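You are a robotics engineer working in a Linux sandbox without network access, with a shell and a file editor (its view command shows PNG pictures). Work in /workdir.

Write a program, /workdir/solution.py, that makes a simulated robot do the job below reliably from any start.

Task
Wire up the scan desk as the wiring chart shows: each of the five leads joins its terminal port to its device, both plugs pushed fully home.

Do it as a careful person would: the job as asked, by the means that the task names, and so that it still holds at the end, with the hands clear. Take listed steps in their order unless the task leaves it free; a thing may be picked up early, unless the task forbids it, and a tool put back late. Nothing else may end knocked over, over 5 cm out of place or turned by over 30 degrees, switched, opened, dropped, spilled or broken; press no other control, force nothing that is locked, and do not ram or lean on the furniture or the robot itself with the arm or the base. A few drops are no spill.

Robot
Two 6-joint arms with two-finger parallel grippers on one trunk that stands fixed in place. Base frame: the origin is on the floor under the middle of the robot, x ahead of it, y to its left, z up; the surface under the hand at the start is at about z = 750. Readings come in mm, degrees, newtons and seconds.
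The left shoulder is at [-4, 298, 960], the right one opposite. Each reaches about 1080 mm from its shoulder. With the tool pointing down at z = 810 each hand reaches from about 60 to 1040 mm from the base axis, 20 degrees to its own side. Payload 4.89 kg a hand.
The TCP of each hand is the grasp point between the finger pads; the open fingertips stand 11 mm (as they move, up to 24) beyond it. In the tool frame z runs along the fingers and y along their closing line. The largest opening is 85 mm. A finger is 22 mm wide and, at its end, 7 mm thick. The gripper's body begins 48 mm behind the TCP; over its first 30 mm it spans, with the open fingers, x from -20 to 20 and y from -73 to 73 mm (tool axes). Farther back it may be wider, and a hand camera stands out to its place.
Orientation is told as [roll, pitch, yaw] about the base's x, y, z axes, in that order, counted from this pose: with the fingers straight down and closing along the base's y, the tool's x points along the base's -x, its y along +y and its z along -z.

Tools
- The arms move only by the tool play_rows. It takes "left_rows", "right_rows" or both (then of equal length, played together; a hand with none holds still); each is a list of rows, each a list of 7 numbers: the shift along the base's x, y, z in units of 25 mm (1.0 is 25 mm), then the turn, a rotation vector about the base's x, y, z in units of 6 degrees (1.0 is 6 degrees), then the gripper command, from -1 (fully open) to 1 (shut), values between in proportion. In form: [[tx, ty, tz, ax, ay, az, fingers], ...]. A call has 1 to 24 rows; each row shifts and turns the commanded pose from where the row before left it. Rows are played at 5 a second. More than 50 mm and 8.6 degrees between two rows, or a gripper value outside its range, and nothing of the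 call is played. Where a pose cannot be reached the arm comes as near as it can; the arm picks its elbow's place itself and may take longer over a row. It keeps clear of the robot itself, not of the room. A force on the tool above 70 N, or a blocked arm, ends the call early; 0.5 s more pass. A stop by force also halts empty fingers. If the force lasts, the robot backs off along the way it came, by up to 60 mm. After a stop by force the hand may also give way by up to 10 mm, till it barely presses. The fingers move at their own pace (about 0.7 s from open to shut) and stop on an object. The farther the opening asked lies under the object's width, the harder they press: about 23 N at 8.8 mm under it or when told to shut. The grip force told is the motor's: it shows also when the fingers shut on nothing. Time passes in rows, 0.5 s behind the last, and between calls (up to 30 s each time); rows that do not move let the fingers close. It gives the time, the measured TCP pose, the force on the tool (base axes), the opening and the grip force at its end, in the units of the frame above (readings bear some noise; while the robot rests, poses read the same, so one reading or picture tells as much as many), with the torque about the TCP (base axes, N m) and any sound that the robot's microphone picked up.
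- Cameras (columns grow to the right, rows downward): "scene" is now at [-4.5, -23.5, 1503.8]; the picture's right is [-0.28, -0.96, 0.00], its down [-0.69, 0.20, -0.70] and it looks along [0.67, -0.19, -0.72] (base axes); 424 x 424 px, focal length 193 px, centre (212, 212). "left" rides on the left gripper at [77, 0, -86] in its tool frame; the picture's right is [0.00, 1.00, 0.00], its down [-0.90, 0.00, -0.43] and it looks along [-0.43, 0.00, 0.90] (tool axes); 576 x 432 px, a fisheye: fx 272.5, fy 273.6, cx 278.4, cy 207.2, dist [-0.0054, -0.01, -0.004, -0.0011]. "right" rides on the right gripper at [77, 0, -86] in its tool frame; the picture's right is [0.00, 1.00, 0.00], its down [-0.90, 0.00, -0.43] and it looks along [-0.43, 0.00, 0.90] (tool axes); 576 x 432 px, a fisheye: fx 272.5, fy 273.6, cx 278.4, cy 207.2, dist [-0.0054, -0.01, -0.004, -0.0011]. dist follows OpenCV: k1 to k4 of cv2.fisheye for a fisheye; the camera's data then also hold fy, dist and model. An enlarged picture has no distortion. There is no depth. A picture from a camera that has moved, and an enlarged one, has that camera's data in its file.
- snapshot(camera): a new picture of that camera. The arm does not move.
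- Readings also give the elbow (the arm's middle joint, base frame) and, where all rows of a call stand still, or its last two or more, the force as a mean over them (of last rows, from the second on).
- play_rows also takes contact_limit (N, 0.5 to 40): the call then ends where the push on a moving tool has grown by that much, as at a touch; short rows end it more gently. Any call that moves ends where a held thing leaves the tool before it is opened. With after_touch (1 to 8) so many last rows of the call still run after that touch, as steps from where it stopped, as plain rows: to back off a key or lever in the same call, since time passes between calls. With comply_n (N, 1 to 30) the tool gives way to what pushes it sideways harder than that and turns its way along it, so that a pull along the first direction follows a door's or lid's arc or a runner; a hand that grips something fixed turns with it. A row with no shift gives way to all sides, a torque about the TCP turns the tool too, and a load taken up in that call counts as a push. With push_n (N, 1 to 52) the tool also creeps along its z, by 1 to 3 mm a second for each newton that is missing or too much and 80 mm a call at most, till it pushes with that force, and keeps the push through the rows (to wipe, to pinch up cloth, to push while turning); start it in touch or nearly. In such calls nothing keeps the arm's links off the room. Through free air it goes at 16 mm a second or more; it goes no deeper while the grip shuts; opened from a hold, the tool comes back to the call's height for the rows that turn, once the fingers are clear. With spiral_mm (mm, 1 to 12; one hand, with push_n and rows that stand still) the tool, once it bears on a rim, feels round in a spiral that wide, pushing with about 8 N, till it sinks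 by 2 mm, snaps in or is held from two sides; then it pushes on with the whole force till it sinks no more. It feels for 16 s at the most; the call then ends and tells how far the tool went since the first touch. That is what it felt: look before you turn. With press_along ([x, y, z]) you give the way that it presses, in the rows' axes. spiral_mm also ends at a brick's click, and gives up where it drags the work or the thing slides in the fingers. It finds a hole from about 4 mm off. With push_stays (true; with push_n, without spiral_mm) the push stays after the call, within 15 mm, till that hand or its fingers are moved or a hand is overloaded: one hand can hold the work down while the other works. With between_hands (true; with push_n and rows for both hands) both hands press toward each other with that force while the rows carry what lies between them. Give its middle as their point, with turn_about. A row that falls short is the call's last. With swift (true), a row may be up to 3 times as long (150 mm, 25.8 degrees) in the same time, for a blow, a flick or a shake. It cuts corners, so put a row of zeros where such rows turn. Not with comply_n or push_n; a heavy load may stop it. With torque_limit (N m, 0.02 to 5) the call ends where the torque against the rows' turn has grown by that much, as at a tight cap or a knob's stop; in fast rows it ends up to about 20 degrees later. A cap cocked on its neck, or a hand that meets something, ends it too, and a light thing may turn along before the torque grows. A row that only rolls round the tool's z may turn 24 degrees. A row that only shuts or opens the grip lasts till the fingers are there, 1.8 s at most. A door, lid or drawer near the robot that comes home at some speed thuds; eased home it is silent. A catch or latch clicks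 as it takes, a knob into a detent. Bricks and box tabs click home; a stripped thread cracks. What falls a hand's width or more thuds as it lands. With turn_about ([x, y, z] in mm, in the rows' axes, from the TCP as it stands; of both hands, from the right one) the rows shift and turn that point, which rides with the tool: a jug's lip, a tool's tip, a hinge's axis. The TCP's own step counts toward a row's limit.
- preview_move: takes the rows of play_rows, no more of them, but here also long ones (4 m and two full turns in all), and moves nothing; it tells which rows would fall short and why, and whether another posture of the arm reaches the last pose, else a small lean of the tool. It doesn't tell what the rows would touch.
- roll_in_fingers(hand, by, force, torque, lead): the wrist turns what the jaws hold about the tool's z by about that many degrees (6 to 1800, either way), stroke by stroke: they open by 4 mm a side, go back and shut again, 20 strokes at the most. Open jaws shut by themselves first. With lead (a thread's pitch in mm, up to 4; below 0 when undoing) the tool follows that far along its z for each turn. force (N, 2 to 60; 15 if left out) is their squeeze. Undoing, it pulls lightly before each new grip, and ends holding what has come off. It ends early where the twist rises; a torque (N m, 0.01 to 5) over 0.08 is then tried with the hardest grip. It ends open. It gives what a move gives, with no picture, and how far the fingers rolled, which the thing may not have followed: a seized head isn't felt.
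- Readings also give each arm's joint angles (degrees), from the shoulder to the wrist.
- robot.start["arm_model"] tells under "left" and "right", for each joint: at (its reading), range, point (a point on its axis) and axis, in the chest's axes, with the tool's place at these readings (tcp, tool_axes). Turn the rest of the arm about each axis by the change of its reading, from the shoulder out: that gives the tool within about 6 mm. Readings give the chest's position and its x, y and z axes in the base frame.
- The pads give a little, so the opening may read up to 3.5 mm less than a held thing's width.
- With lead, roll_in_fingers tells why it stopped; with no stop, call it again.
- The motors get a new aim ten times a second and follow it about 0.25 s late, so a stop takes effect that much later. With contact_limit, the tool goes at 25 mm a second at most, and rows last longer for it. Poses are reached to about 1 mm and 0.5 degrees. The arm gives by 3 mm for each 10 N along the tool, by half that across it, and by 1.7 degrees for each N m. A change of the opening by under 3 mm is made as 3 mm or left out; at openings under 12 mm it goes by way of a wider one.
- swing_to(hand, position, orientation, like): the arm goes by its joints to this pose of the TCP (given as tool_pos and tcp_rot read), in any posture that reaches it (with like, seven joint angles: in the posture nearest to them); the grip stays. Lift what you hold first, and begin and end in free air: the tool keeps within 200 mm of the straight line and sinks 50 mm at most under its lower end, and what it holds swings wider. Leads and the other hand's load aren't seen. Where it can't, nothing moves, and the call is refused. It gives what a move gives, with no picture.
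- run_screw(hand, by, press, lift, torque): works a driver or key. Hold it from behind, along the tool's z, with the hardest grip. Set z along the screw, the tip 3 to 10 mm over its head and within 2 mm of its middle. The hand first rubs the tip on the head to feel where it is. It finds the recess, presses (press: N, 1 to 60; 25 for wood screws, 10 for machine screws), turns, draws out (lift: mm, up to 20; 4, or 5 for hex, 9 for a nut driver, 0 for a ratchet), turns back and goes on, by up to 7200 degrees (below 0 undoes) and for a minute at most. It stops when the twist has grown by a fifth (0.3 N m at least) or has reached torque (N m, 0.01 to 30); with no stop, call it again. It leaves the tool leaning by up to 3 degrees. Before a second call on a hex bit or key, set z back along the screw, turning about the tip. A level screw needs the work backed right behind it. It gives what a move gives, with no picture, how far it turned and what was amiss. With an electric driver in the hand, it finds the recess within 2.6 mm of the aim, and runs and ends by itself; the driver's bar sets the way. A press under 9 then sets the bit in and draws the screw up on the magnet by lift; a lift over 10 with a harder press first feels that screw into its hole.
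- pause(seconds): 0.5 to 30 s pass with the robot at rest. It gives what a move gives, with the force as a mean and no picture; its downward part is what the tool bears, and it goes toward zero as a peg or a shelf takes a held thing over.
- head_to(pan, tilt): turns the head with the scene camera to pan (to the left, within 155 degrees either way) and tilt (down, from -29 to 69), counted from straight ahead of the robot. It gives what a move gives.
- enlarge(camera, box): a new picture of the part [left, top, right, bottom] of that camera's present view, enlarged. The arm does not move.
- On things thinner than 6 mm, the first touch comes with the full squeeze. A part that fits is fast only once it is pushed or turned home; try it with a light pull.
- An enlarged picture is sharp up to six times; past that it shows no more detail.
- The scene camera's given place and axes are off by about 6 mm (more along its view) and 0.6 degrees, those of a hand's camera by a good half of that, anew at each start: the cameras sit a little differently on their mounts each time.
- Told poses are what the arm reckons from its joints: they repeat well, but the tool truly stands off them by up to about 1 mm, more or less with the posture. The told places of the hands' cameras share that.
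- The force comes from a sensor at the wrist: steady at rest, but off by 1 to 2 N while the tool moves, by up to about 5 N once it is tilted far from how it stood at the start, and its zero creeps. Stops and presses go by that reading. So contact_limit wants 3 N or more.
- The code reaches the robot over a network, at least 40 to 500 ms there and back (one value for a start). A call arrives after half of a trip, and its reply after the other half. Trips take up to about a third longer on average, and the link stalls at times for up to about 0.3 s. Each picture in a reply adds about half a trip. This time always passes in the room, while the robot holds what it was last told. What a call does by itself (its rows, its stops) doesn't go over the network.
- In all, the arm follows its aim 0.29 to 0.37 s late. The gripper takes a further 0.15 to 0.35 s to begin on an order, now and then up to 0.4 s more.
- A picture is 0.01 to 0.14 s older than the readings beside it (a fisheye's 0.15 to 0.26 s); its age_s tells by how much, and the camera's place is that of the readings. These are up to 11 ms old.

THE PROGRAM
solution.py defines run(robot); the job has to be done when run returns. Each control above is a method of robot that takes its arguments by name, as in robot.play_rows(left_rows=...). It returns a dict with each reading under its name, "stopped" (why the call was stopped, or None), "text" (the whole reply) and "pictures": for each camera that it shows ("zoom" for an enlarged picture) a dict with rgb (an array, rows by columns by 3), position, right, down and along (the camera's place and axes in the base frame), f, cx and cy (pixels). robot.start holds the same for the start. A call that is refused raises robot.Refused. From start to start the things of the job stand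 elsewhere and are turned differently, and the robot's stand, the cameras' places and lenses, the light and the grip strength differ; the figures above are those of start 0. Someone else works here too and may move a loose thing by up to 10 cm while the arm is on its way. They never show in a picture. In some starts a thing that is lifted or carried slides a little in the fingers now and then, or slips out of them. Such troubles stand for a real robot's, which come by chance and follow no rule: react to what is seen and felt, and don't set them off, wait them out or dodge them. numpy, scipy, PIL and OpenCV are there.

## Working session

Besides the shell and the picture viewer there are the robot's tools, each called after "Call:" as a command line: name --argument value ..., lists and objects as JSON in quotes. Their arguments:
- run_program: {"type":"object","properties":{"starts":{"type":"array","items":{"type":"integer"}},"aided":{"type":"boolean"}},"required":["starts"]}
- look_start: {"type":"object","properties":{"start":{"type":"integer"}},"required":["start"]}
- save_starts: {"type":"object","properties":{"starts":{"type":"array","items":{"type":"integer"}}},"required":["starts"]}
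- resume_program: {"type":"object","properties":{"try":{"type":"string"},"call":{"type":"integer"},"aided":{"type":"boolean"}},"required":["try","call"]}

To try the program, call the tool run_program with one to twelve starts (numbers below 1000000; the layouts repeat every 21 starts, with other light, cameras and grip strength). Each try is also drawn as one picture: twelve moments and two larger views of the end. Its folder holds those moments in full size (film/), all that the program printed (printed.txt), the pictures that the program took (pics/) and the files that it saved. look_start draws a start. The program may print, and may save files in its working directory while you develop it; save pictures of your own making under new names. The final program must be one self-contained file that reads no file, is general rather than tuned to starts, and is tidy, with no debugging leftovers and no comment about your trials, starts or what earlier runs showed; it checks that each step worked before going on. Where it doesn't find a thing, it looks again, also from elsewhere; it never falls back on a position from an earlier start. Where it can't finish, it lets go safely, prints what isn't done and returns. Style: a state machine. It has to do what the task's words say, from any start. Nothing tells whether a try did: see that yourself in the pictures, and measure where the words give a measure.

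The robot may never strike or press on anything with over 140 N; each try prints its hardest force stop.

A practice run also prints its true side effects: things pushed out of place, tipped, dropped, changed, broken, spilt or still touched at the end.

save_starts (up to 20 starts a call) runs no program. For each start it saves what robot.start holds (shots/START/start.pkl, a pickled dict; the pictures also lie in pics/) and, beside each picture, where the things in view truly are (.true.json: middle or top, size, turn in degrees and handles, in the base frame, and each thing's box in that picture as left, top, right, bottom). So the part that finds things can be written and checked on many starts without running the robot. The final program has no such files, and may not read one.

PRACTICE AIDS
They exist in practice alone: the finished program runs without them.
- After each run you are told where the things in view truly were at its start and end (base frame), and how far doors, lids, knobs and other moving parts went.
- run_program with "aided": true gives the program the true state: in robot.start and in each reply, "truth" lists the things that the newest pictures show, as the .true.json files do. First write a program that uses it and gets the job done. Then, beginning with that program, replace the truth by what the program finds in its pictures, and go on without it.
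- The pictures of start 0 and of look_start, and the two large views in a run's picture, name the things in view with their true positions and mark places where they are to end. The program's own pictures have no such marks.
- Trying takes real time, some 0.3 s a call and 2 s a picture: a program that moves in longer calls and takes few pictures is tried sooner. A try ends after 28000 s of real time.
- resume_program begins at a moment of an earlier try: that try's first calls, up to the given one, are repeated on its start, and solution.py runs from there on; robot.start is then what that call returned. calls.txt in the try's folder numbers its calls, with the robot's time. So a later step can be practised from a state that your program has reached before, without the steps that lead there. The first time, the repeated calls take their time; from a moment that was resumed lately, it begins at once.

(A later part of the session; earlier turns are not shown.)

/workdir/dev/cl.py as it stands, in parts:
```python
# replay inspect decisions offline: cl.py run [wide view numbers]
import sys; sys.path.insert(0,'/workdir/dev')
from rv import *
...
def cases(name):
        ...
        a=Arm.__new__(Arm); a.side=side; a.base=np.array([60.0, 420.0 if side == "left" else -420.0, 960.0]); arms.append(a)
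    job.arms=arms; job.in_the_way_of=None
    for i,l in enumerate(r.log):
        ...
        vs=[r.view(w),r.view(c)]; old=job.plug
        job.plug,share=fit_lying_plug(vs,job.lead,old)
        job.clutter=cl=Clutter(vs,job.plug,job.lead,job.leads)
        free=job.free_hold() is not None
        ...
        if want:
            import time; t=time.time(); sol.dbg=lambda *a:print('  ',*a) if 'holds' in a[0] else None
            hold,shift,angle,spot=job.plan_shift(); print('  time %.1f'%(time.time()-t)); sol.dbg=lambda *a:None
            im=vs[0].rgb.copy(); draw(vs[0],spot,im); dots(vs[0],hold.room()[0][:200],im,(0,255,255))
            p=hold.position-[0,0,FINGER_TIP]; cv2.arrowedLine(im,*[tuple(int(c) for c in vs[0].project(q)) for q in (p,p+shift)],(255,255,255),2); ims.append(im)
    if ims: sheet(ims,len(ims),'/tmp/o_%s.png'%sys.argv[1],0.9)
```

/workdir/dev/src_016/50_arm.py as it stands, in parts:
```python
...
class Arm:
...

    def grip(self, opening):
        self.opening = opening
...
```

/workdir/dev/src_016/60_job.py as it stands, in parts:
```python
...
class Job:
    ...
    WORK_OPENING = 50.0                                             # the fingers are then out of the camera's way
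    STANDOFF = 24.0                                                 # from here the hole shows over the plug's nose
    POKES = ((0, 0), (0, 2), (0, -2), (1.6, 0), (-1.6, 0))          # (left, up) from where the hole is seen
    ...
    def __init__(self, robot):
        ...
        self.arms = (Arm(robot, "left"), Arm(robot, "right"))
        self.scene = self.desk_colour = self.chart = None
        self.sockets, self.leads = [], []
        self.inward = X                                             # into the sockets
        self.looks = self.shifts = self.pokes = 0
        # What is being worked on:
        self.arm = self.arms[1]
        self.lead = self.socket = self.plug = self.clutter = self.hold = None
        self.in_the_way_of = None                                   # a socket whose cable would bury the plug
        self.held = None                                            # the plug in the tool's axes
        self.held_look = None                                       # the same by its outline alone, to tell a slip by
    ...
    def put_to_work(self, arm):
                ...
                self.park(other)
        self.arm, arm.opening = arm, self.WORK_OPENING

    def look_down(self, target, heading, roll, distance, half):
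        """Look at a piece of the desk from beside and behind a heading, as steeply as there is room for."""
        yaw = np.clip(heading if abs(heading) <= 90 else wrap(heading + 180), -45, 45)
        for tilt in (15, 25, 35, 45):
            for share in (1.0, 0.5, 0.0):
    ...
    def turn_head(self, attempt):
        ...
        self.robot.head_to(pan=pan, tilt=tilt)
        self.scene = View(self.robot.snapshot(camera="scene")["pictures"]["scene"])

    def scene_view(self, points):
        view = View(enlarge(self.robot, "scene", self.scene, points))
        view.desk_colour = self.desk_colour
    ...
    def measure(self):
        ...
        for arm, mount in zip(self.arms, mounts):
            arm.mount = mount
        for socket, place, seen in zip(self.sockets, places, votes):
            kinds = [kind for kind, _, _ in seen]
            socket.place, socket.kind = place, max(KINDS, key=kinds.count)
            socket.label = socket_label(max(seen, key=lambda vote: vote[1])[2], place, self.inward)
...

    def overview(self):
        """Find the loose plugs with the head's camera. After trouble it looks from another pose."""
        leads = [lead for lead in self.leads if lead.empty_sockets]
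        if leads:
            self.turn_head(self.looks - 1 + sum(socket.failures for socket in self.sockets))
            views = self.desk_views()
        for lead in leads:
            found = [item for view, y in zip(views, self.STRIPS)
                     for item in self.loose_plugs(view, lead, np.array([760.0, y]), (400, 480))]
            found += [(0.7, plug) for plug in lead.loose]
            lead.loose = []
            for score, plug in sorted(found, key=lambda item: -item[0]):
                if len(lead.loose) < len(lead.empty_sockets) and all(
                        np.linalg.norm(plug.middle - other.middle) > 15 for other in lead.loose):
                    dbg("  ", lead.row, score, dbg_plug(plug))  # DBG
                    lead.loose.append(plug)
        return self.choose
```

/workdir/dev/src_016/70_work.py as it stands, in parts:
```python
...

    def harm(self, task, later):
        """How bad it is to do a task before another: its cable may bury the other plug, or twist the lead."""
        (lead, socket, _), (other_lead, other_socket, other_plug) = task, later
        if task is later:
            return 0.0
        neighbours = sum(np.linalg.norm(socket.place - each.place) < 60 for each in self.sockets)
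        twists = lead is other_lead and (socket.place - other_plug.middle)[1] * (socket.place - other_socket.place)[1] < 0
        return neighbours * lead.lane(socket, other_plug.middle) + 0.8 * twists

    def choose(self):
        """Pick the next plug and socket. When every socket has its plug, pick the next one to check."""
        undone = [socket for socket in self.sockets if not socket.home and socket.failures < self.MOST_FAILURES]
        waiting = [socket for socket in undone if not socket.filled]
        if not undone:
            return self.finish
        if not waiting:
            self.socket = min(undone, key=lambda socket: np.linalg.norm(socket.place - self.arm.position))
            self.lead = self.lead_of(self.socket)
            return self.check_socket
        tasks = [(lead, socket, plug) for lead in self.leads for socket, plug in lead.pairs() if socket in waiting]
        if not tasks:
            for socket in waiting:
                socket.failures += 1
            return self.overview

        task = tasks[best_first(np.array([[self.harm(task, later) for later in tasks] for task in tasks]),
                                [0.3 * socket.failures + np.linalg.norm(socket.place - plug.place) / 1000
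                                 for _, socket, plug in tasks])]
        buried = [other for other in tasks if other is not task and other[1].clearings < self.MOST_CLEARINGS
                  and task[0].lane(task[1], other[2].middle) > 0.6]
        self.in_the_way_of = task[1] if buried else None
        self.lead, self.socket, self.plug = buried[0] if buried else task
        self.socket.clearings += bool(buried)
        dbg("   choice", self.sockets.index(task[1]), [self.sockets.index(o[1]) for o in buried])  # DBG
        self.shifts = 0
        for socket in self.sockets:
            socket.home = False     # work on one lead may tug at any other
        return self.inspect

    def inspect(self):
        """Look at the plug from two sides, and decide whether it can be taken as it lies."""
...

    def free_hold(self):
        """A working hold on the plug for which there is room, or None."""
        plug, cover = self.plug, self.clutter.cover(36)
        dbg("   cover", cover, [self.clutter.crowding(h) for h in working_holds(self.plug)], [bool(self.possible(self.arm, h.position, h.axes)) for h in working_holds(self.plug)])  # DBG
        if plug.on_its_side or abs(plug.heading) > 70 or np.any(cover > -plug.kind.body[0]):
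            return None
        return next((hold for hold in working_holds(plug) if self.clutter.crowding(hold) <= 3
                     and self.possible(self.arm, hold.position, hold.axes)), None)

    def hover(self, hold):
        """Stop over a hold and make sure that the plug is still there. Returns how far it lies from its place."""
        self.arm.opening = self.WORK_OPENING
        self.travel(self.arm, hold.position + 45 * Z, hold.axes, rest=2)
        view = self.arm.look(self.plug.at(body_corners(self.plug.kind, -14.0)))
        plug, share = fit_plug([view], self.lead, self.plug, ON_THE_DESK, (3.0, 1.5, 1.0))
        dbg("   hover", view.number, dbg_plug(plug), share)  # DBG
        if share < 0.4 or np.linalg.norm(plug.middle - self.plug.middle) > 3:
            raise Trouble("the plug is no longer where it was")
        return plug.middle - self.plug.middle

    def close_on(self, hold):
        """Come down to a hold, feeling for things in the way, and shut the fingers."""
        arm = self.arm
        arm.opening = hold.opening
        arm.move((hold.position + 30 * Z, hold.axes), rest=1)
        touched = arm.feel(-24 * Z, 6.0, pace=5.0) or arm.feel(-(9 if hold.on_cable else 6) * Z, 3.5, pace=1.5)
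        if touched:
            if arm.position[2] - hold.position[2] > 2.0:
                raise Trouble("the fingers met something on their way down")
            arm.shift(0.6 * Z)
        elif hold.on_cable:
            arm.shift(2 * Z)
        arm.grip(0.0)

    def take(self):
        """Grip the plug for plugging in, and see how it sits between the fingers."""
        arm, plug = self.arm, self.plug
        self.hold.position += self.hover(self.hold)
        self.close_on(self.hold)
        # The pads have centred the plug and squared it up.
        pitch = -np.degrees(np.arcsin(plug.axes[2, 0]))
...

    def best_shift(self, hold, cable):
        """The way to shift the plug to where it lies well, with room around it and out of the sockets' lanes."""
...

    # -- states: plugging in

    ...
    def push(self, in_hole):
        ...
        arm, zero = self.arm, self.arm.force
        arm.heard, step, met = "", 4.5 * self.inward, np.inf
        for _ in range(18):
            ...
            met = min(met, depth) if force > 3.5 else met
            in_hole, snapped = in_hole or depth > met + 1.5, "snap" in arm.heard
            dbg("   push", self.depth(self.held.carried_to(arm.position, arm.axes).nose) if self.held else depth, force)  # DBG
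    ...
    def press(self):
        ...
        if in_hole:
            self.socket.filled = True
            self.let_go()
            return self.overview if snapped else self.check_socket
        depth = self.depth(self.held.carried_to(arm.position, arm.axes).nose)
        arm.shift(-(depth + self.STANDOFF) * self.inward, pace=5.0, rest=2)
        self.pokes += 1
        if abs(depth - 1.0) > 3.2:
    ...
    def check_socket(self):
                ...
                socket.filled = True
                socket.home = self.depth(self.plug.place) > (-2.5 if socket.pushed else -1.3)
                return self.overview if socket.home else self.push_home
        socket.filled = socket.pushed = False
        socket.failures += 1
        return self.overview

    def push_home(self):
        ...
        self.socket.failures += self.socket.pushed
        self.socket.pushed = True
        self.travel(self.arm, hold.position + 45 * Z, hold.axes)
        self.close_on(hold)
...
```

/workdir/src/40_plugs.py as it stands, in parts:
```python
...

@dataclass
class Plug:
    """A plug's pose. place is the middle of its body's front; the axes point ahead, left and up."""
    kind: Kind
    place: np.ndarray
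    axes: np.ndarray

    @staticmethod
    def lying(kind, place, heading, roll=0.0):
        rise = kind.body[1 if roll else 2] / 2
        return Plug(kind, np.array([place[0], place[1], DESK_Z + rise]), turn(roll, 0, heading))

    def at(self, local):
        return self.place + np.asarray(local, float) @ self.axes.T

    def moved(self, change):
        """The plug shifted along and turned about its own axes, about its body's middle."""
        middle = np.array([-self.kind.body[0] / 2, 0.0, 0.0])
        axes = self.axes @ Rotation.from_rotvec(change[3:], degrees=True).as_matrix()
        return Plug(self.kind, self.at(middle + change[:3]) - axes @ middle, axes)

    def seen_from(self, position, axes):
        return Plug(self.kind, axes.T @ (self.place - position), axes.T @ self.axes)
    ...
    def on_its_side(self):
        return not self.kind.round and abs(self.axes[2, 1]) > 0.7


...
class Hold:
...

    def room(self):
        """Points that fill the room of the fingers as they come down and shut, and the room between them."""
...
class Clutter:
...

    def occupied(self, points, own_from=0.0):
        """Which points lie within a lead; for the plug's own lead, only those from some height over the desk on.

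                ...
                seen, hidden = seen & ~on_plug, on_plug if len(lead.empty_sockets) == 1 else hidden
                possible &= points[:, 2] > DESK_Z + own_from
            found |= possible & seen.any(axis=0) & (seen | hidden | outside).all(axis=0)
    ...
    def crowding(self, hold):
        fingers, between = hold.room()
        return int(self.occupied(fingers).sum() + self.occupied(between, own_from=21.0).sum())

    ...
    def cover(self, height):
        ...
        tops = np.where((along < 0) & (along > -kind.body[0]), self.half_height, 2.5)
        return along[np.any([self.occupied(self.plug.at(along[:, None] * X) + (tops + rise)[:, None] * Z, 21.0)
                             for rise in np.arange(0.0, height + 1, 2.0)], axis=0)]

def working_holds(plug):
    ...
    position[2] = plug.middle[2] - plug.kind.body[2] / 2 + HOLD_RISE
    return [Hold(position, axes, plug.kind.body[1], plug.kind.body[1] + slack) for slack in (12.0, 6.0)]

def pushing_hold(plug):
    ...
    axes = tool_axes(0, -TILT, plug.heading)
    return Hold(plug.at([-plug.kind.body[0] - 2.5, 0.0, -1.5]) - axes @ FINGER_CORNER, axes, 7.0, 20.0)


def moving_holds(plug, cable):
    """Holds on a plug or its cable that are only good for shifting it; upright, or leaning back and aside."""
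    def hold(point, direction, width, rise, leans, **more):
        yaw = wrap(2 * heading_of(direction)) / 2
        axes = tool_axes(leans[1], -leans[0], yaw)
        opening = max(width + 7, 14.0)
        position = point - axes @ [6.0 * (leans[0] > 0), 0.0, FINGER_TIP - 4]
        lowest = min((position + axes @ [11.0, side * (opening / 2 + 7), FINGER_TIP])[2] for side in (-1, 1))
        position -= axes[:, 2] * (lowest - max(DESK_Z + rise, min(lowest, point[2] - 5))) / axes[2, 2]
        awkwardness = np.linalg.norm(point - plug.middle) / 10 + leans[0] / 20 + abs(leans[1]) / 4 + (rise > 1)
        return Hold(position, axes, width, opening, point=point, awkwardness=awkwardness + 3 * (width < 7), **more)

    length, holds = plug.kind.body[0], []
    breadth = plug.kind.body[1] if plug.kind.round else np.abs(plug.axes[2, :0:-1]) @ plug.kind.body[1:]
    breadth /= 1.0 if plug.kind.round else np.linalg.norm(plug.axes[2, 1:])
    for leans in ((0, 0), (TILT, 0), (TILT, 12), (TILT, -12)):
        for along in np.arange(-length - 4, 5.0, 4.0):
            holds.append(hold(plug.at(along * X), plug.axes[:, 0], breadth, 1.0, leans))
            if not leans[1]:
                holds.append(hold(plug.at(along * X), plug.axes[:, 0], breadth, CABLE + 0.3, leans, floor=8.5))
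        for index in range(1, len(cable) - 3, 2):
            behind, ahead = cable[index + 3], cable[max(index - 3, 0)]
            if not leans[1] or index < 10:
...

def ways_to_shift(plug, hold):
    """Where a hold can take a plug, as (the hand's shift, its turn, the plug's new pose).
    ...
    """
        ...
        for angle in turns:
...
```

View /tmp/o.png

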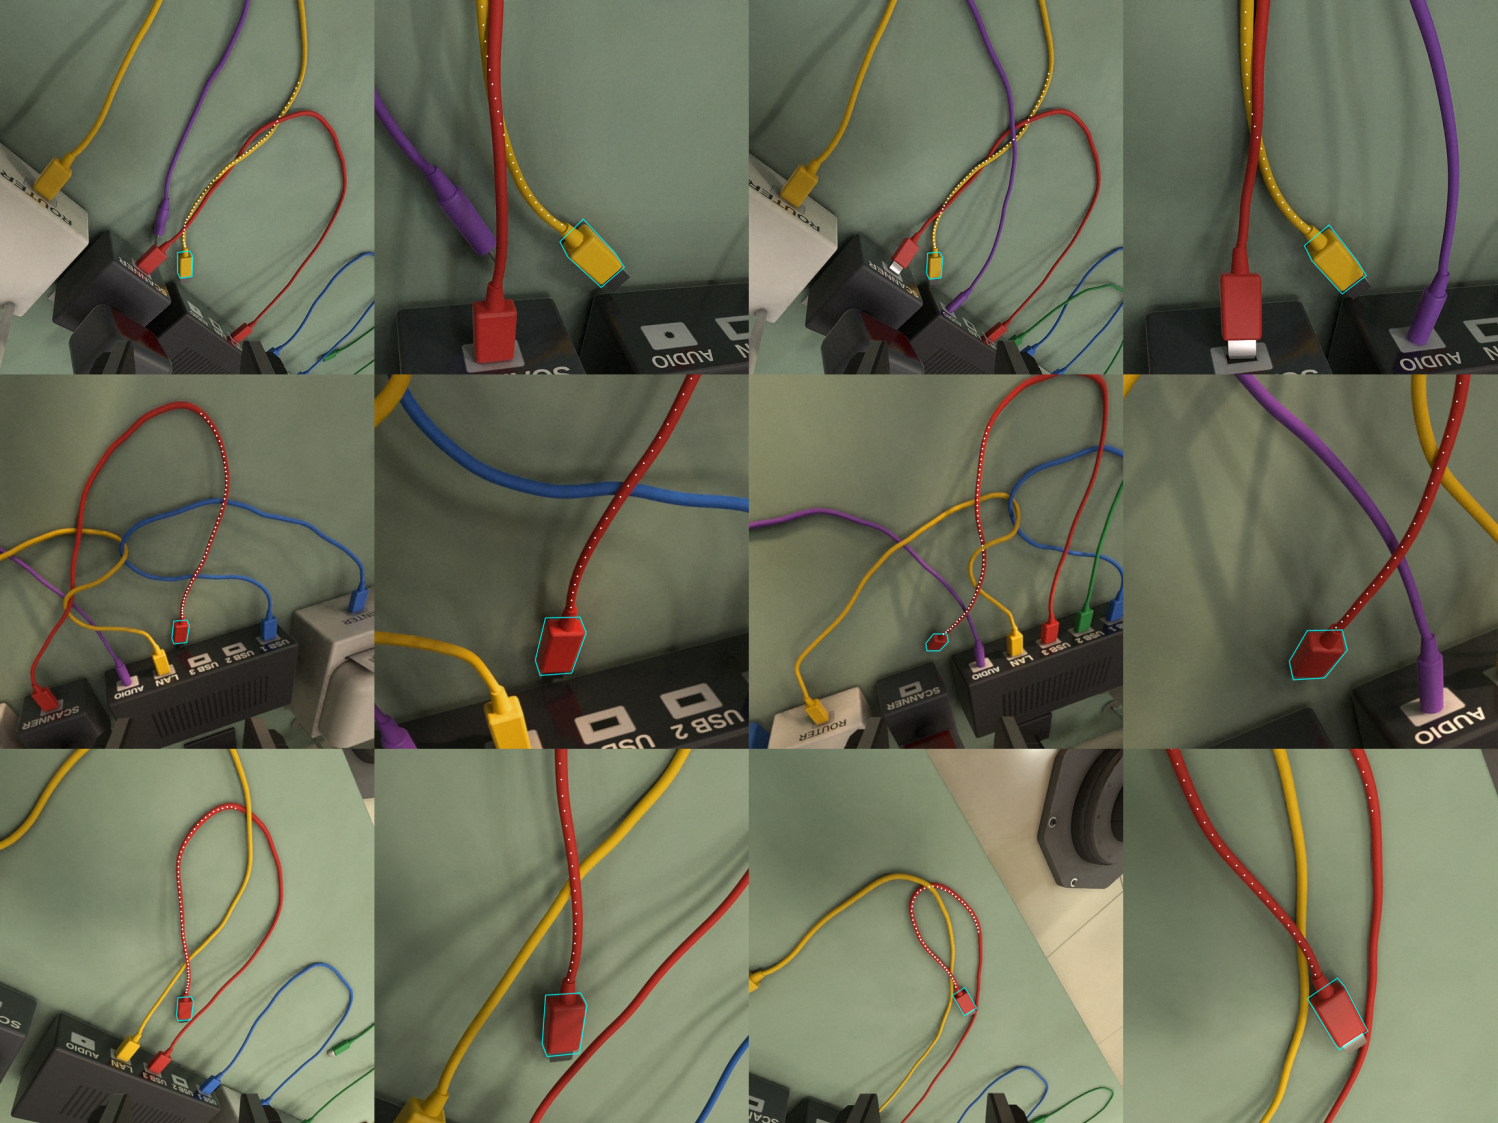

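```bash
cd /workdir && cat > dev/ed.py <<'E'
def sub(f,a,b,cnt=1):
    s=open(f).read(); assert s.count(a)>=1,(f,a[:60]); assert cnt==0 or s.count(a)==cnt,(f,a[:60],s.count(a)); open(f,'w').write(s.replace(a,b))
def between(f,a,b,new):
    s=open(f).read(); i=s.index(a); j=s.index(b,i) if b else len(s); open(f,'w').write(s[:i]+new+s[j:])
E
python - <<'E'
import sys; sys.path.insert(0,'/workdir/dev')
from ed import *
f='src/40_plugs.py'
sub(f,'''        return not self.kind.round and abs(self.axes[2, 1]) > 0.7
''','''        return not self.kind.round and abs(self.axes[2, 1]) > abs(self.axes[2, 2])

    @property
    def breadth(self):
        """Of its body, seen from above."""
        upward = np.array([1.0, 0.0]) if self.kind.round else np.abs(self.axes[2, :0:-1])
        return float(upward @ self.kind.body[1:] / np.linalg.norm(upward))
''')
between(f,'@dataclass\nclass Hold:','    def room(self)','''@dataclass
class Hold:
    """A pose of the hand around a point of a lead, which has some width there, with the opening to get there."""
    position: np.ndarray
    axes: np.ndarray
    point: np.ndarray
    width: float
    opening: float
    floor: float = 0.0          # what is lower than this over the desk is passed over
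    on_cable: bool = False

    @property
    def clearance(self):
        """Of the open fingers' lowest corner over the desk."""
        corners = [[x, side * (self.opening / 2 + 7), FINGER_TIP] for x in (-11, 11) for side in (-1, 1)]
        return float(np.min(corners @ self.axes[2]) + self.position[2] - DESK_Z)

    def backed(self, distance):
        """The hand's pose some way back along the fingers."""
        return self.position - distance * self.axes[:, 2], self.axes

''')
sub(f,'def occupied(self, points, own_from=0.0):','def occupied(self, points, own_from=DESK_Z):')
sub(f,"only those from some height over the desk on.","only those from some height on.")
sub(f,"possible &= points[:, 2] > DESK_Z + own_from","possible &= points[:, 2] > own_from")
sub(f,"self.occupied(between, own_from=21.0).sum())","self.occupied(between, own_from=hold.point[2] + 17).sum())")
sub(f,'''        return along[np.any([self.occupied(self.plug.at(along[:, None] * X) + (tops + rise)[:, None] * Z, 21.0)
                             for rise in np.arange(0.0, height + 1, 2.0)], axis=0)]''','''        line, own_from = self.plug.at(along[:, None] * X), self.plug.tail[2] + 16
        return along[np.any([self.occupied(line + (tops + rise)[:, None] * Z, own_from)
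                             for rise in np.arange(0.0, height + 1, 2.0)], axis=0)]''')
sub(f,"return [Hold(position, axes, plug.kind.body[1], plug.kind.body[1] + slack) for slack in (12.0, 6.0)]","return [Hold(position, axes, plug.middle, plug.kind.body[1], plug.kind.body[1] + slack) for slack in (12.0, 6.0)]")
sub(f,"    return Hold(plug.at([-plug.kind.body[0] - 2.5, 0.0, -1.5]) - axes @ FINGER_CORNER, axes, 7.0, 20.0)","    point = plug.at([-plug.kind.body[0] - 2.5, 0.0, -1.5])\n    return Hold(point - axes @ FINGER_CORNER, axes, point, 7.0, 20.0)")
between(f,'def moving_holds','def ways_to_shift','''def moving_holds(plug, cable):
    """Holds on a plug or its cable that are only good for shifting it; upright, or leaning back and aside."""
    def hold_at(point, direction, width, least_clearance, lean, roll, **more):
        axes = tool_axes(roll, -lean, wrap(2 * heading_of(direction)) / 2)
        hold = Hold(point - axes @ [6.0 * bool(lean), 0, FINGER_TIP - 9], axes, point, width, max(width + 7, 14), **more)
        hold.position = hold.backed(max(least_clearance - hold.clearance, 0) / -axes[2, 2])[0]
        return hold

    holds = []
    for lean, roll in ((0, 0), (TILT, 0), (TILT, 12), (TILT, -12)):
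        for point in plug.at(np.arange(-plug.kind.body[0] - 2, 3.0, 4.0)[:, None] * X):
            holds.append(hold_at(point, plug.axes[:, 0], plug.breadth, 1.0, lean, roll))
            if not roll:
                holds.append(hold_at(point, plug.axes[:, 0], plug.breadth, CABLE + 0.3, lean, roll, floor=8.5))
        for index in range(1, min(len(cable) - 3, 10 if roll else len(cable)), 2):
            behind, ahead = cable[index + 3], cable[max(index - 3, 0)]
            point = (behind + ahead + 2 * cable[index]) / 4
            holds.append(hold_at(point, ahead - behind, CABLE + 2, 0.0, lean, roll, on_cable=True))
    return holds


''')
sub(f,"    arm = (plug.middle - hold.position) * [1, 1, 0]\n    for shift in grid(STILL, X, Y, (240, 240), 10.0).reshape(-1, 3):","    arm = (plug.middle - hold.point) * [1, 1, 0]\n    for shift in grid(STILL, X, Y, (240, 240 if hold.on_cable else 400), 10.0).reshape(-1, 3):")
sub(f,"place = hold.position + shift + turn(0, 0, angle) @ (plug.place - hold.position)","place = hold.point + shift + turn(0, 0, angle) @ (plug.place - hold.point)")

f='src/50_arm.py'
sub(f,'''    def grip(self, opening):''','''    def drag(self, *poses):
        """Go slowly through poses with a cable in the fingers, but stop before it pulls a plug out."""
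        self.play(self.steps_to(poses, 5.0), contact_limit=4.5)

    def grip(self, opening):''')

f='src/60_job.py'
sub(f,"        self.scene = self.desk_colour = self.chart = None\n","        self.scene = self.desk_colour = self.chart = None\n        self.head_mount = np.zeros(6)\n        self.strips = []                                            # the head's last views of the desk\n")
sub(f,"self.looks = self.shifts = self.pokes = 0\n","self.looks = self.shifts = self.pokes = self.pops = 0\n        self.checked = False                                        # every plug was looked at after the last work\n")
sub(f,"        self.in_the_way_of = None                                   # a socket whose cable would bury the plug\n","        self.in_the_way = None                                      # how surely a place is in another plug's way\n")
sub(f,'''self.scene = View(self.robot.snapshot(camera="scene")["pictures"]["scene"])''','''self.scene = View(self.robot.snapshot(camera="scene")["pictures"]["scene"]).mounted(self.head_mount)''')
sub(f,'''View(enlarge(self.robot, "scene", self.scene, points))''','''View(enlarge(self.robot, "scene", self.scene, points), self.scene.carrier).mounted(self.head_mount)''')
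sub(f,'''            arm.mount = mount
''','''            arm.mount = mount
        self.head_mount = head_mount(self.scene, [socket.place for socket in self.sockets], places)
        dbg("head", self.head_mount)  # DBG
''')
sub(f,'''        self.arm, arm.opening = arm, self.WORK_OPENING
''','''        self.arm, arm.opening = arm, self.WORK_OPENING

    def viewing_side(self):
        """The side (1 is left) from which the hand looks first; it changes after each failure."""
        return (1 if self.arm.side == "left" else -1) * (-1) ** self.socket.failures
''')
between(f,'    def overview(self):',None,'''    def overview(self):
        """Find the loose plugs with the head's camera. After trouble it looks from another pose."""
        leads = [lead for lead in self.leads if lead.empty_sockets]
        if leads:
            self.turn_head(self.looks - 1 + sum(socket.failures for socket in self.sockets))
            self.strips = self.desk_views()
        for lead in leads:
            lead.note([item for view, y in zip(self.strips, self.STRIPS)
                       for item in self.loose_plugs(view, lead, np.array([760.0, y]), (400, 480))]
                      + [(0.6, plug) for plug in lead.loose])
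        return self.choose

    def search(self):
        """Go along the devices with the hands' cameras, for a plug that the head's camera doesn't find."""
        self.socket.failures += 1
        back = (70, 70, 200)[self.socket.failures % 3] * self.inward + SOCKET_RISE * Z
        targets = np.linspace(self.sockets[0].place + 50 * Y, self.sockets[-1].place, 6) - back
        for target in sorted(targets, key=lambda place: np.linalg.norm(place - self.socket.place)):
            for arm in self.arms_for(Plug.lying(self.lead.kind, target, 0.0))[:1]:
                self.put_to_work(arm)
                view = self.look_down(target, 0.0, 14 * self.viewing_side(), 310, 130)
                self.lead.note(self.loose_plugs(view, self.lead, target, (320, 320)))
                if self.lead.loose:
                    return self.choose
        return self.overview
''')

f='src/70_work.py'
between(f,'    def harm(self','    def free_hold','''    def harm(self, task, later):
        """How bad it is to do a task before another, whose plug may be swept along, buried or lifted."""
        if task is later:
            return 0.0
        neighbours = sum(np.linalg.norm(task.socket.place - socket.place) < 60 for socket in self.sockets)
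        sweeps = partial(task.sweeps, task.side_of(later), later.plug.middle)
        return neighbours * sweeps() + 0.1 * sweeps(margin=130.0) + 3 * task.lifts(later)

    def choose(self):
        """Pick what to do next: look at a plug that may have come loose, or take up a new one."""
        sockets = [socket for socket in self.sockets if socket.failures < self.MOST_FAILURES]
        waiting = [socket for socket in sockets if not socket.filled]
        pops = sum(arm.heard.count("pop") for arm in self.arms)
        if pops > self.pops or not (waiting or self.checked):
            self.pops, self.checked = pops, True
            for socket in sockets:
                socket.home = False
        doubted = [socket for socket in sockets if socket.filled and not socket.home]
        tasks = [Task(lead, socket, plug, self.strips)
                 for lead in self.leads for socket, plug in lead.pairs() if socket in waiting and not doubted]
        if not doubted and not waiting:
            return self.finish
        if not tasks:
            self.socket = min(doubted or waiting, key=lambda socket: np.linalg.norm(socket.place - self.arm.position))
            self.lead = self.lead_of(self.socket)
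            return self.check_socket if doubted else self.search

        task = tasks[best_first(np.array([[self.harm(task, later) for later in tasks] for task in tasks]),
                                [0.3 * task.socket.failures + np.linalg.norm(task.socket.place - task.plug.place) / 1000
                                 for task in tasks])]
        swept = [other for other in tasks if other is not task and other.socket.clearings < self.MOST_CLEARINGS
                 and task.sweeps(task.side_of(other), other.plug.middle) > 0.6]
        dbg("   lifts", [(self.sockets.index(a.socket), self.sockets.index(b.socket), round(a.lifts(b), 2)) for a in tasks for b in tasks if a.lifts(b)])  # DBG
        dbg("   choice", self.sockets.index(task.socket), [self.sockets.index(o.socket) for o in swept])  # DBG
        self.in_the_way = None
        if swept:
            farthest = max(swept, key=lambda other: abs(other.plug.middle[1] - task.plug.middle[1]))
            self.in_the_way, task = partial(task.sweeps, task.side_of(farthest), margin=55.0), farthest
            task.socket.clearings += 1
        self.lead, self.socket, self.plug = task.lead, task.socket, task.plug
        self.shifts, self.checked = 0, False
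        return self.inspect

    def inspect(self):
        """Look at the plug from two sides, and decide whether it can be taken as it lies."""
        lead, able = self.lead, self.arms_for(self.seated(self.socket))
        near = self.arms_for(Plug.lying(lead.kind, self.plug.place, 0.0))
        if not able or not near:
            lead.misses.append(self.plug.middle)
            raise Trouble("the plug or its socket is out of reach")
        self.put_to_work(next((arm for arm in near if arm in able), near[0]))
        side = self.viewing_side()

        wide = self.look_down(self.plug.middle - 15 * self.inward, self.plug.heading, 14 * side, 310, 130)
        found = self.loose_plugs(wide, lead, self.plug.middle, (320, 320))
        lead.note(found + [(0.6, plug) for plug in lead.loose if not wide.shows(plug.middle, 60) and all(
            np.linalg.norm(plug.middle - other.middle) > 40 for _, other in found)])
        dbg("   wide", wide.number, [dbg_plug(p) for _, p in found])  # DBG
        rough = next((plug for socket, plug in lead.pairs() if socket is self.socket), None)
        if rough is None or not wide.shows(rough.middle):
            lead.misses.append(self.plug.middle)
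            raise Trouble("the plug is not where it was seen")

        close = self.look_down(rough.tail, rough.heading, -18 * side, 200, 68)
        self.plug, share = fit_loose_plug([wide, close], lead, rough)
        lead.loose = [plug for plug in lead.loose if plug is not rough]
        dbg("   fit", close.number, dbg_plug(self.plug), share); dbg_truth(self.arm, lead, self.plug)  # DBG
        if share < 0.35:
            lead.misses.append(rough.middle)
            raise Trouble("what was taken for the plug doesn't have its shape")
        lead.loose.append(self.plug)
        self.clutter = Clutter([wide, close], self.plug, lead, self.leads)
        may_take = self.arm in able and not self.in_the_way and share > 0.5
        if not (may_take and self.free_hold()):
            behind = self.look_down(self.plug.at(-85 * X), self.plug.heading, -4 * side, 310, 150)
            self.clutter = Clutter([behind, wide, close], self.plug, lead, self.leads)
        self.hold = self.free_hold() if may_take else None
        return self.take if self.hold else self.shift_plug

''')
between(f,'    def free_hold','        # The pads have centred','''    def free_hold(self):
        """A working hold on the plug for which there is room, or None."""
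        plug, cover = self.plug, self.clutter.cover(36)
        dbg("   cover", cover, [self.clutter.crowding(h) for h in working_holds(self.plug)], [bool(self.possible(self.arm, h.position, h.axes)) for h in working_holds(self.plug)])  # DBG
        askew = abs(plug.heading) > 70 or abs(plug.axes[2, 0]) > 0.3 or plug.breadth > plug.kind.body[1] + 2.2
        if askew or plug.on_its_side or np.any(cover > -plug.kind.body[0]):
            return None
        return next((hold for hold in working_holds(plug) if self.clutter.crowding(hold) <= 3
                     and self.possible(self.arm, hold.position, hold.axes)), None)

    def hover(self, hold, points):
        """Stop over a hold, for a last look at some points."""
        self.arm.opening = self.WORK_OPENING
        self.travel(self.arm, *hold.backed(self.HOVER), rest=2)
        return self.arm.look(points)

    def close_on(self, hold):
        """Go from over a hold into it, feeling for things in the way, and shut the fingers."""
        arm, ahead = self.arm, hold.axes[:, 2]
        arm.opening = hold.opening
        arm.move(hold.backed(self.HOVER - 4), rest=3)
        touched = (arm.feel(hold.backed(6)[0] - arm.aim, 4.0, pace=5.0)
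                   or arm.feel((9 if hold.on_cable else 6) * ahead, 3.5, pace=1.5))
        if touched:
            if (hold.position - arm.position) @ ahead > 2.0:
                raise Trouble("the fingers met something on their way down")
            arm.shift(0.6 * Z)
        elif hold.on_cable:
            arm.shift(-2 * ahead)
        arm.grip(0.0)

    def take(self):
        """Grip the plug for plugging in, and see how it sits between the fingers."""
        arm, plug = self.arm, self.plug
        view = self.hover(self.hold, plug.at(body_corners(plug.kind, -14.0)))
        now, share = fit_plug([view], self.lead, plug, ON_THE_DESK, (3.0, 1.5, 1.0))
        dbg("   hover", view.number, dbg_plug(now), share)  # DBG
        if share < 0.4 or np.linalg.norm(now.middle - plug.middle) > 3:
            raise Trouble("the plug is no longer where it was")
        self.hold.position += now.middle - plug.middle
        self.close_on(self.hold)
''')
between(f,'    def best_shift','    # -- states: plugging in','''    def best_shift(self, hold, room):
        """The way to shift the plug to where it lies well, with room around it and out of other cables' way."""
        plug, able = self.plug, self.arms_for(self.seated(self.socket))
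        lanes = [(self.lead_of(socket), socket) for socket in self.sockets
                 if socket.filled or (self.in_the_way and socket is not self.socket)]
        others = np.array([other.middle[1] for lead in self.leads for other in lead.loose if other is not plug])
        anchors = [socket.place for socket in self.lead.sockets if socket.filled]
        tether = 370 - np.linalg.norm(hold.point - plug.middle) / 2
        best, choice = -np.inf, None
        for shift, angle, goal in ways_to_shift(plug, hold):
            y = goal.middle[1]
            if not (-270 < self.depth(goal.tail) and self.depth(goal.nose) < max(-35, self.depth(plug.nose) - 20)
                    and self.sockets[-1].place[1] - 40 < y < self.sockets[0].place[1] + 60):
                continue
            merit = (min(room(goal.at(np.linspace(-goal.kind.body[0] - 6, 4, 6)[:, None] * X)).min(), 34.0)
                     - 0.04 * np.linalg.norm(shift) - 0.05 * abs(angle) - 0.3 * max(abs(goal.heading) - 50, 0)
                     - 0.15 * max(self.depth(goal.nose) + 75, 0)
                     - 6 * np.sum((others - y) * (others - plug.middle[1]) < 0)
                     - 0.3 * sum(max(np.linalg.norm(hold.point + shift - anchor) - tether, 0) for anchor in anchors))
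            if merit > best:
                arms = self.arms_for(goal)
                merit -= 10 * sum(within(abs(lead.beside_lane(socket, goal.middle)), 45) for lead, socket in lanes)
                merit -= 40 * self.in_the_way(goal.middle) if self.in_the_way else 0
                merit -= 50 * (self.arm not in arms) + 20 * all(arm not in able for arm in arms)
                merit -= 0.1 * abs(y - self.socket.place[1]) * (self.arm not in able)
            if merit > best and hold.on_cable:
                passing = (replace(hold, position=hold.position + share * shift + 10 * Z, point=hold.point + 30 * Z)
                           for share in (0.2, 0.4, 0.6, 0.8, 1.0))
                merit -= min(0.1 * sum(map(self.clutter.crowding, passing)), 40)
            if merit > best:
                best, choice = merit, (shift, angle, goal)
        dbg("   spot", best, choice and dbg_plug(choice[2]))  # DBG
        return choice

    def plan_shift(self):
        """A hold with room that is near the plug's middle, and the way to go with it. Failures bring others up."""
        cable = trace_cable(self.clutter.views, self.lead, self.plug, 200)
        holds = [hold for hold in moving_holds(self.plug, cable) if self.possible(self.arm, hold.position + Z, hold.axes)
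                 and self.clutter.views[0].shows(hold.point, 40)]
        crowding = np.array([self.clutter.crowding(hold) for hold in holds])
        costs = crowding + [np.linalg.norm(hold.point - self.plug.middle) / 10 + 3 * hold.on_cable + (hold.floor > 0)
                            + 16 * (1 + hold.axes[2, 2]) + 10 * abs(hold.axes[2, 1]) for hold in holds]
        order = [index for index in np.argsort(costs) if crowding[index] <= 12 + 12 * self.socket.failures]
        good = sum(costs[index] < costs[order[0]] + 8 for index in order)
        room = self.clutter.room_map(cable)
        for index in (*np.roll(order[:good], -5 * self.socket.failures), *order[good:good + 10]):
            way = self.best_shift(holds[index], room)
            if way:
                dbg("   holds", len(holds), "lean", holds[index].axes[2, :2] * 60, "take", float((holds[index].point - self.plug.place) @ self.plug.axes[:, 0]), "cost", costs[index], holds[index].floor)  # DBG
                return holds[index], *way
        raise Trouble("there is no room to grip the plug or its cable")

    def shift_plug(self):
        """Lay a plug that is hemmed in, in the way or lying badly down again where it can be taken."""
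        arm, plug = self.arm, self.plug
        self.shifts += 1
        if self.shifts > self.MOST_SHIFTS:
            raise Trouble("the plug can't be laid free")
        hold, shift, angle, goal = self.plan_shift()
        patch = grid(hold.point, hold.axes[:, 1], hold.axes[:, 0], (hold.width + 6, 10), 0.5)
        view = self.hover(hold, grid(hold.point, X, Y, (50, 50), 50))
        across = view.sample(patch, view.coloured([self.lead.colour])).mean(axis=0)
        dbg("   hover", view.number, across.sum() / 2)  # DBG
        if across.sum() < 3:
            raise Trouble("the lead is no longer where it was")
        hold.position += (across @ patch.mean(axis=0) / across.sum() - hold.point) * hold.on_cable
        self.close_on(hold)
        if not 1.0 < arm.width < hold.width + 5:
            raise Trouble(f"the fingers shut to {arm.width:.1f} mm, not on the lead")

        axes = turn(0, 0, angle) @ hold.axes
        if plug.on_its_side and not hold.on_cable:
            roll = (50.0 if arm.side == "right" else -50.0) * np.sign(goal.axes[0, 0])
            axes = Rotation.from_rotvec(roll * goal.axes[:, 0], degrees=True).as_matrix() @ axes
        end = arm.aim + shift + (FINGER_TIP - 5) * (hold.axes - axes)[:, 2]
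        lowering = max(hold.clearance - CABLE - 0.5, 0)
        if hold.on_cable:
            arm.drag((arm.aim - 10 * hold.axes[:, 2], hold.axes), (end + 12 * Z, axes))
        else:
            clear = arm.aim + 3 * Z - 35 * plug.axes[:, 0] * np.any(self.clutter.cover(40) > -plug.kind.body[0])
            arm.move((clear, hold.axes), (clear - (55 - lowering / 2) * hold.axes[:, 2], hold.axes),
                     (end + (53 - lowering / 2) * Z, axes), (end + (12 - lowering) * Z, axes), pace=16.0)
        arm.feel((end[2] + 0.5 - lowering - arm.aim[2]) * Z, 4.0)
        self.let_go()
        self.lead.loose = [goal if other is plug else other for other in self.lead.loose]
        self.plug = goal
        return self.overview if self.in_the_way else self.inspect

''')
sub(f,'''        arm.heard, step, met = "", 4.5 * self.inward, np.inf''','''        snaps, step, met = arm.heard.count("snap"), 4.5 * self.inward, np.inf''')
sub(f,'''"snap" in arm.heard''','''arm.heard.count("snap") > snaps''')
sub(f,'''            self.socket.filled = True
            self.let_go()
            return self.overview if snapped else self.check_socket''','''            self.socket.filled, self.socket.home = True, snapped
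            self.let_go()
            return self.overview''')
sub(f,'''                socket.filled = True
                socket.home = self.depth(self.plug.place) > (-2.5 if socket.pushed else -1.3)
                return self.overview if socket.home else self.push_home
        socket.filled = socket.pushed = False
        socket.failures += 1
        return self.overview''','''                socket.home = self.depth(self.plug.place) > (-2.5 if socket.pushed else -1.3)
                return self.choose if socket.home else self.push_home
        socket.filled = socket.pushed = False
        socket.failures += 1
        self.lead.loose.append(Plug.lying(socket.kind, self.seated(socket, 0.0).place, seat.heading))
        return self.overview''')
sub(f,'''        self.socket.pushed = True
        self.travel(self.arm, hold.position + 45 * Z, hold.axes)''','''        self.socket.pushed, self.checked = True, False
        self.travel(self.arm, *hold.backed(self.HOVER))''')
sub('src/60_job.py',"    STANDOFF = 24.0 ","    HOVER = 60.0                                                    # back from a hold, the fingers clear all plugs\n    STANDOFF = 24.0 ")
sub('dev/cl.py',"job.in_the_way_of=None","job.in_the_way=None")
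sub('dev/cl.py',"fit_lying_plug(vs,job.lead,old)","fit_loose_plug(vs,job.lead,min((p for _,p in job.loose_plugs(vs[0],job.lead,old.middle,(320,320))),key=lambda p:np.linalg.norm(p.middle-old.middle)))")
sub('dev/cl.py',"        job.clutter=cl=Clutter(vs,","        if nxt=='shift_plug': vs=[r.view(c+1)]+vs\n        job.clutter=cl=Clutter(vs,")
sub('dev/cl.py',"p=hold.position-[0,0,FINGER_TIP];","p=hold.point;")
sub('dev/cl.py',"if 'holds' in a[0]","if 'holds' in a[0] or 'spot' in a[0]")
sub('dev/cl.py',"if ims: sheet(ims,len(ims),'/tmp/o_%s.png'%sys.argv[1],0.9)","if ims: sheet(ims,len(ims),'/tmp/o_%s.png'%sys.argv[1],0.7)")
E
python dev/build.py lib; python dev/cl.py 016_start9 80 87 107; python dev/cl.py 016_start18 75 95 122; python dev/cl.py 016_start2 71 75;  python dev/cl.py 016_start14 102; python - <<'E'
import cv2,numpy as np
a=[cv2.imread('/tmp/o_016_start%d.png'%i) for i in (9,18,2,14)]
cv2.imwrite('/tmp/o.png',np.vstack([a[0],a[1],cv2.resize(np.hstack(a[2:]),a[0].shape[1::-1])]))
E
```

```text
016_start9 80 shift_plug free False (897.7 -394.9 756.5 | -0.0 0.0 48.3) 0.90 [0, 0] 
      spot 29.61237511419962 (822.9 -392.1 756.5 | 0.0 0.0 25.0)
      holds 52 lean [-20.52 -11.72] take -21.999999999999964 cost 4.04720149718173 0.0
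  time 0.8
016_start9 87 shift_plug free False (883.5 -460.8 755.5 | -0.0 0.0 36.6) 0.89 [126, 106] [-15.  11.]
      spot 30.229945397080993 (825.2 -503.1 755.5 | 0.0 0.0 32.9)
      holds 79 lean [0. 0.] take -43.865727471354326 cost 5.989025723209925 0.0
  time 5.2
016_start9 107 shift_plug free False (900.2 -397.9 756.5 | -0.0 0.0 43.3) 0.90 [0, 0] 
      spot 28.268730925349807 (824.1 -493.7 756.5 | 0.0 0.0 25.0)
      holds 54 lean [-20.52 -11.72] take -22.00000000000001 cost 4.047201497181732 0.0
  time 0.8
016_start18 75 shift_plug free False (786.2 -431.7 756.5 | 0.0 0.0 -28.2) 0.86 [502, 472] [-26. -18.]
      spot 26.887077568451293 (699.3 -429.6 756.5 | 0.0 0.0 25.7)
      holds 110 lean [0. 0.] take -57.50826411401199 cost 7.3679827154653275 0.0
  time 1.7
016_start18 95 shift_plug free False (904.8 -294.3 754.9 | -1.3 11.6 -14.5) 0.90 [2, 0] 
      spot 18.1804341007362 (883.3 -127.2 755.0 | 0.0 0.0 25.0)
      holds 64 lean [-20.52  -0.  ] take -26.000000000000032 cost 2.164918067425469 0.0
  time 1.0
016_start18 122 shift_plug free False (892.9 -417.4 756.9 | -4.4 35.7 -25.8) 0.90 [3, 3] 
      spot 28.52981679352387 (853.0 -447.2 755.0 | 0.0 0.0 -25.0)
      holds 66 lean [-20.52   0.  ] take -22.000000000000036 cost 1.764918067425476 0.0
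  time 1.0
016_start2 71 shift_plug free False (848.5 -271.3 755.1 | 0.5 8.9 37.1) 0.81 [244, 236] [-27.  -7.]
      spot 23.24218762837974 (735.2 -377.7 755.0 | 0.0 0.0 39.8)
      holds 110 lean [0. 0.] take -104.43876086619481 cost 12.098426607903424 0.0
  time 2.2
016_start2 75 shift_plug free False (685.0 -326.6 755.0 | 0.0 0.0 77.6) 0.87 [162, 130] 
      spot 8.96917494829045 (700.6 -433.8 755.0 | 0.0 0.0 110.4)
      holds 110 lean [0. 0.] take -97.08665023583809 cost 11.33599400750104 0.0
  time 3.1
016_start14 102 shift_plug free False (793.8 -37.3 755.0 | -0.0 0.0 -17.7) 0.87 [153, 153] 
      spot 29.631813970570523 (716.8 -2.4 755.0 | 0.0 0.0 -32.2)
      holds 110 lean [0. 0.] take -65.66687804241948 cost 8.171906111276822 0.0
  time 2.8
```

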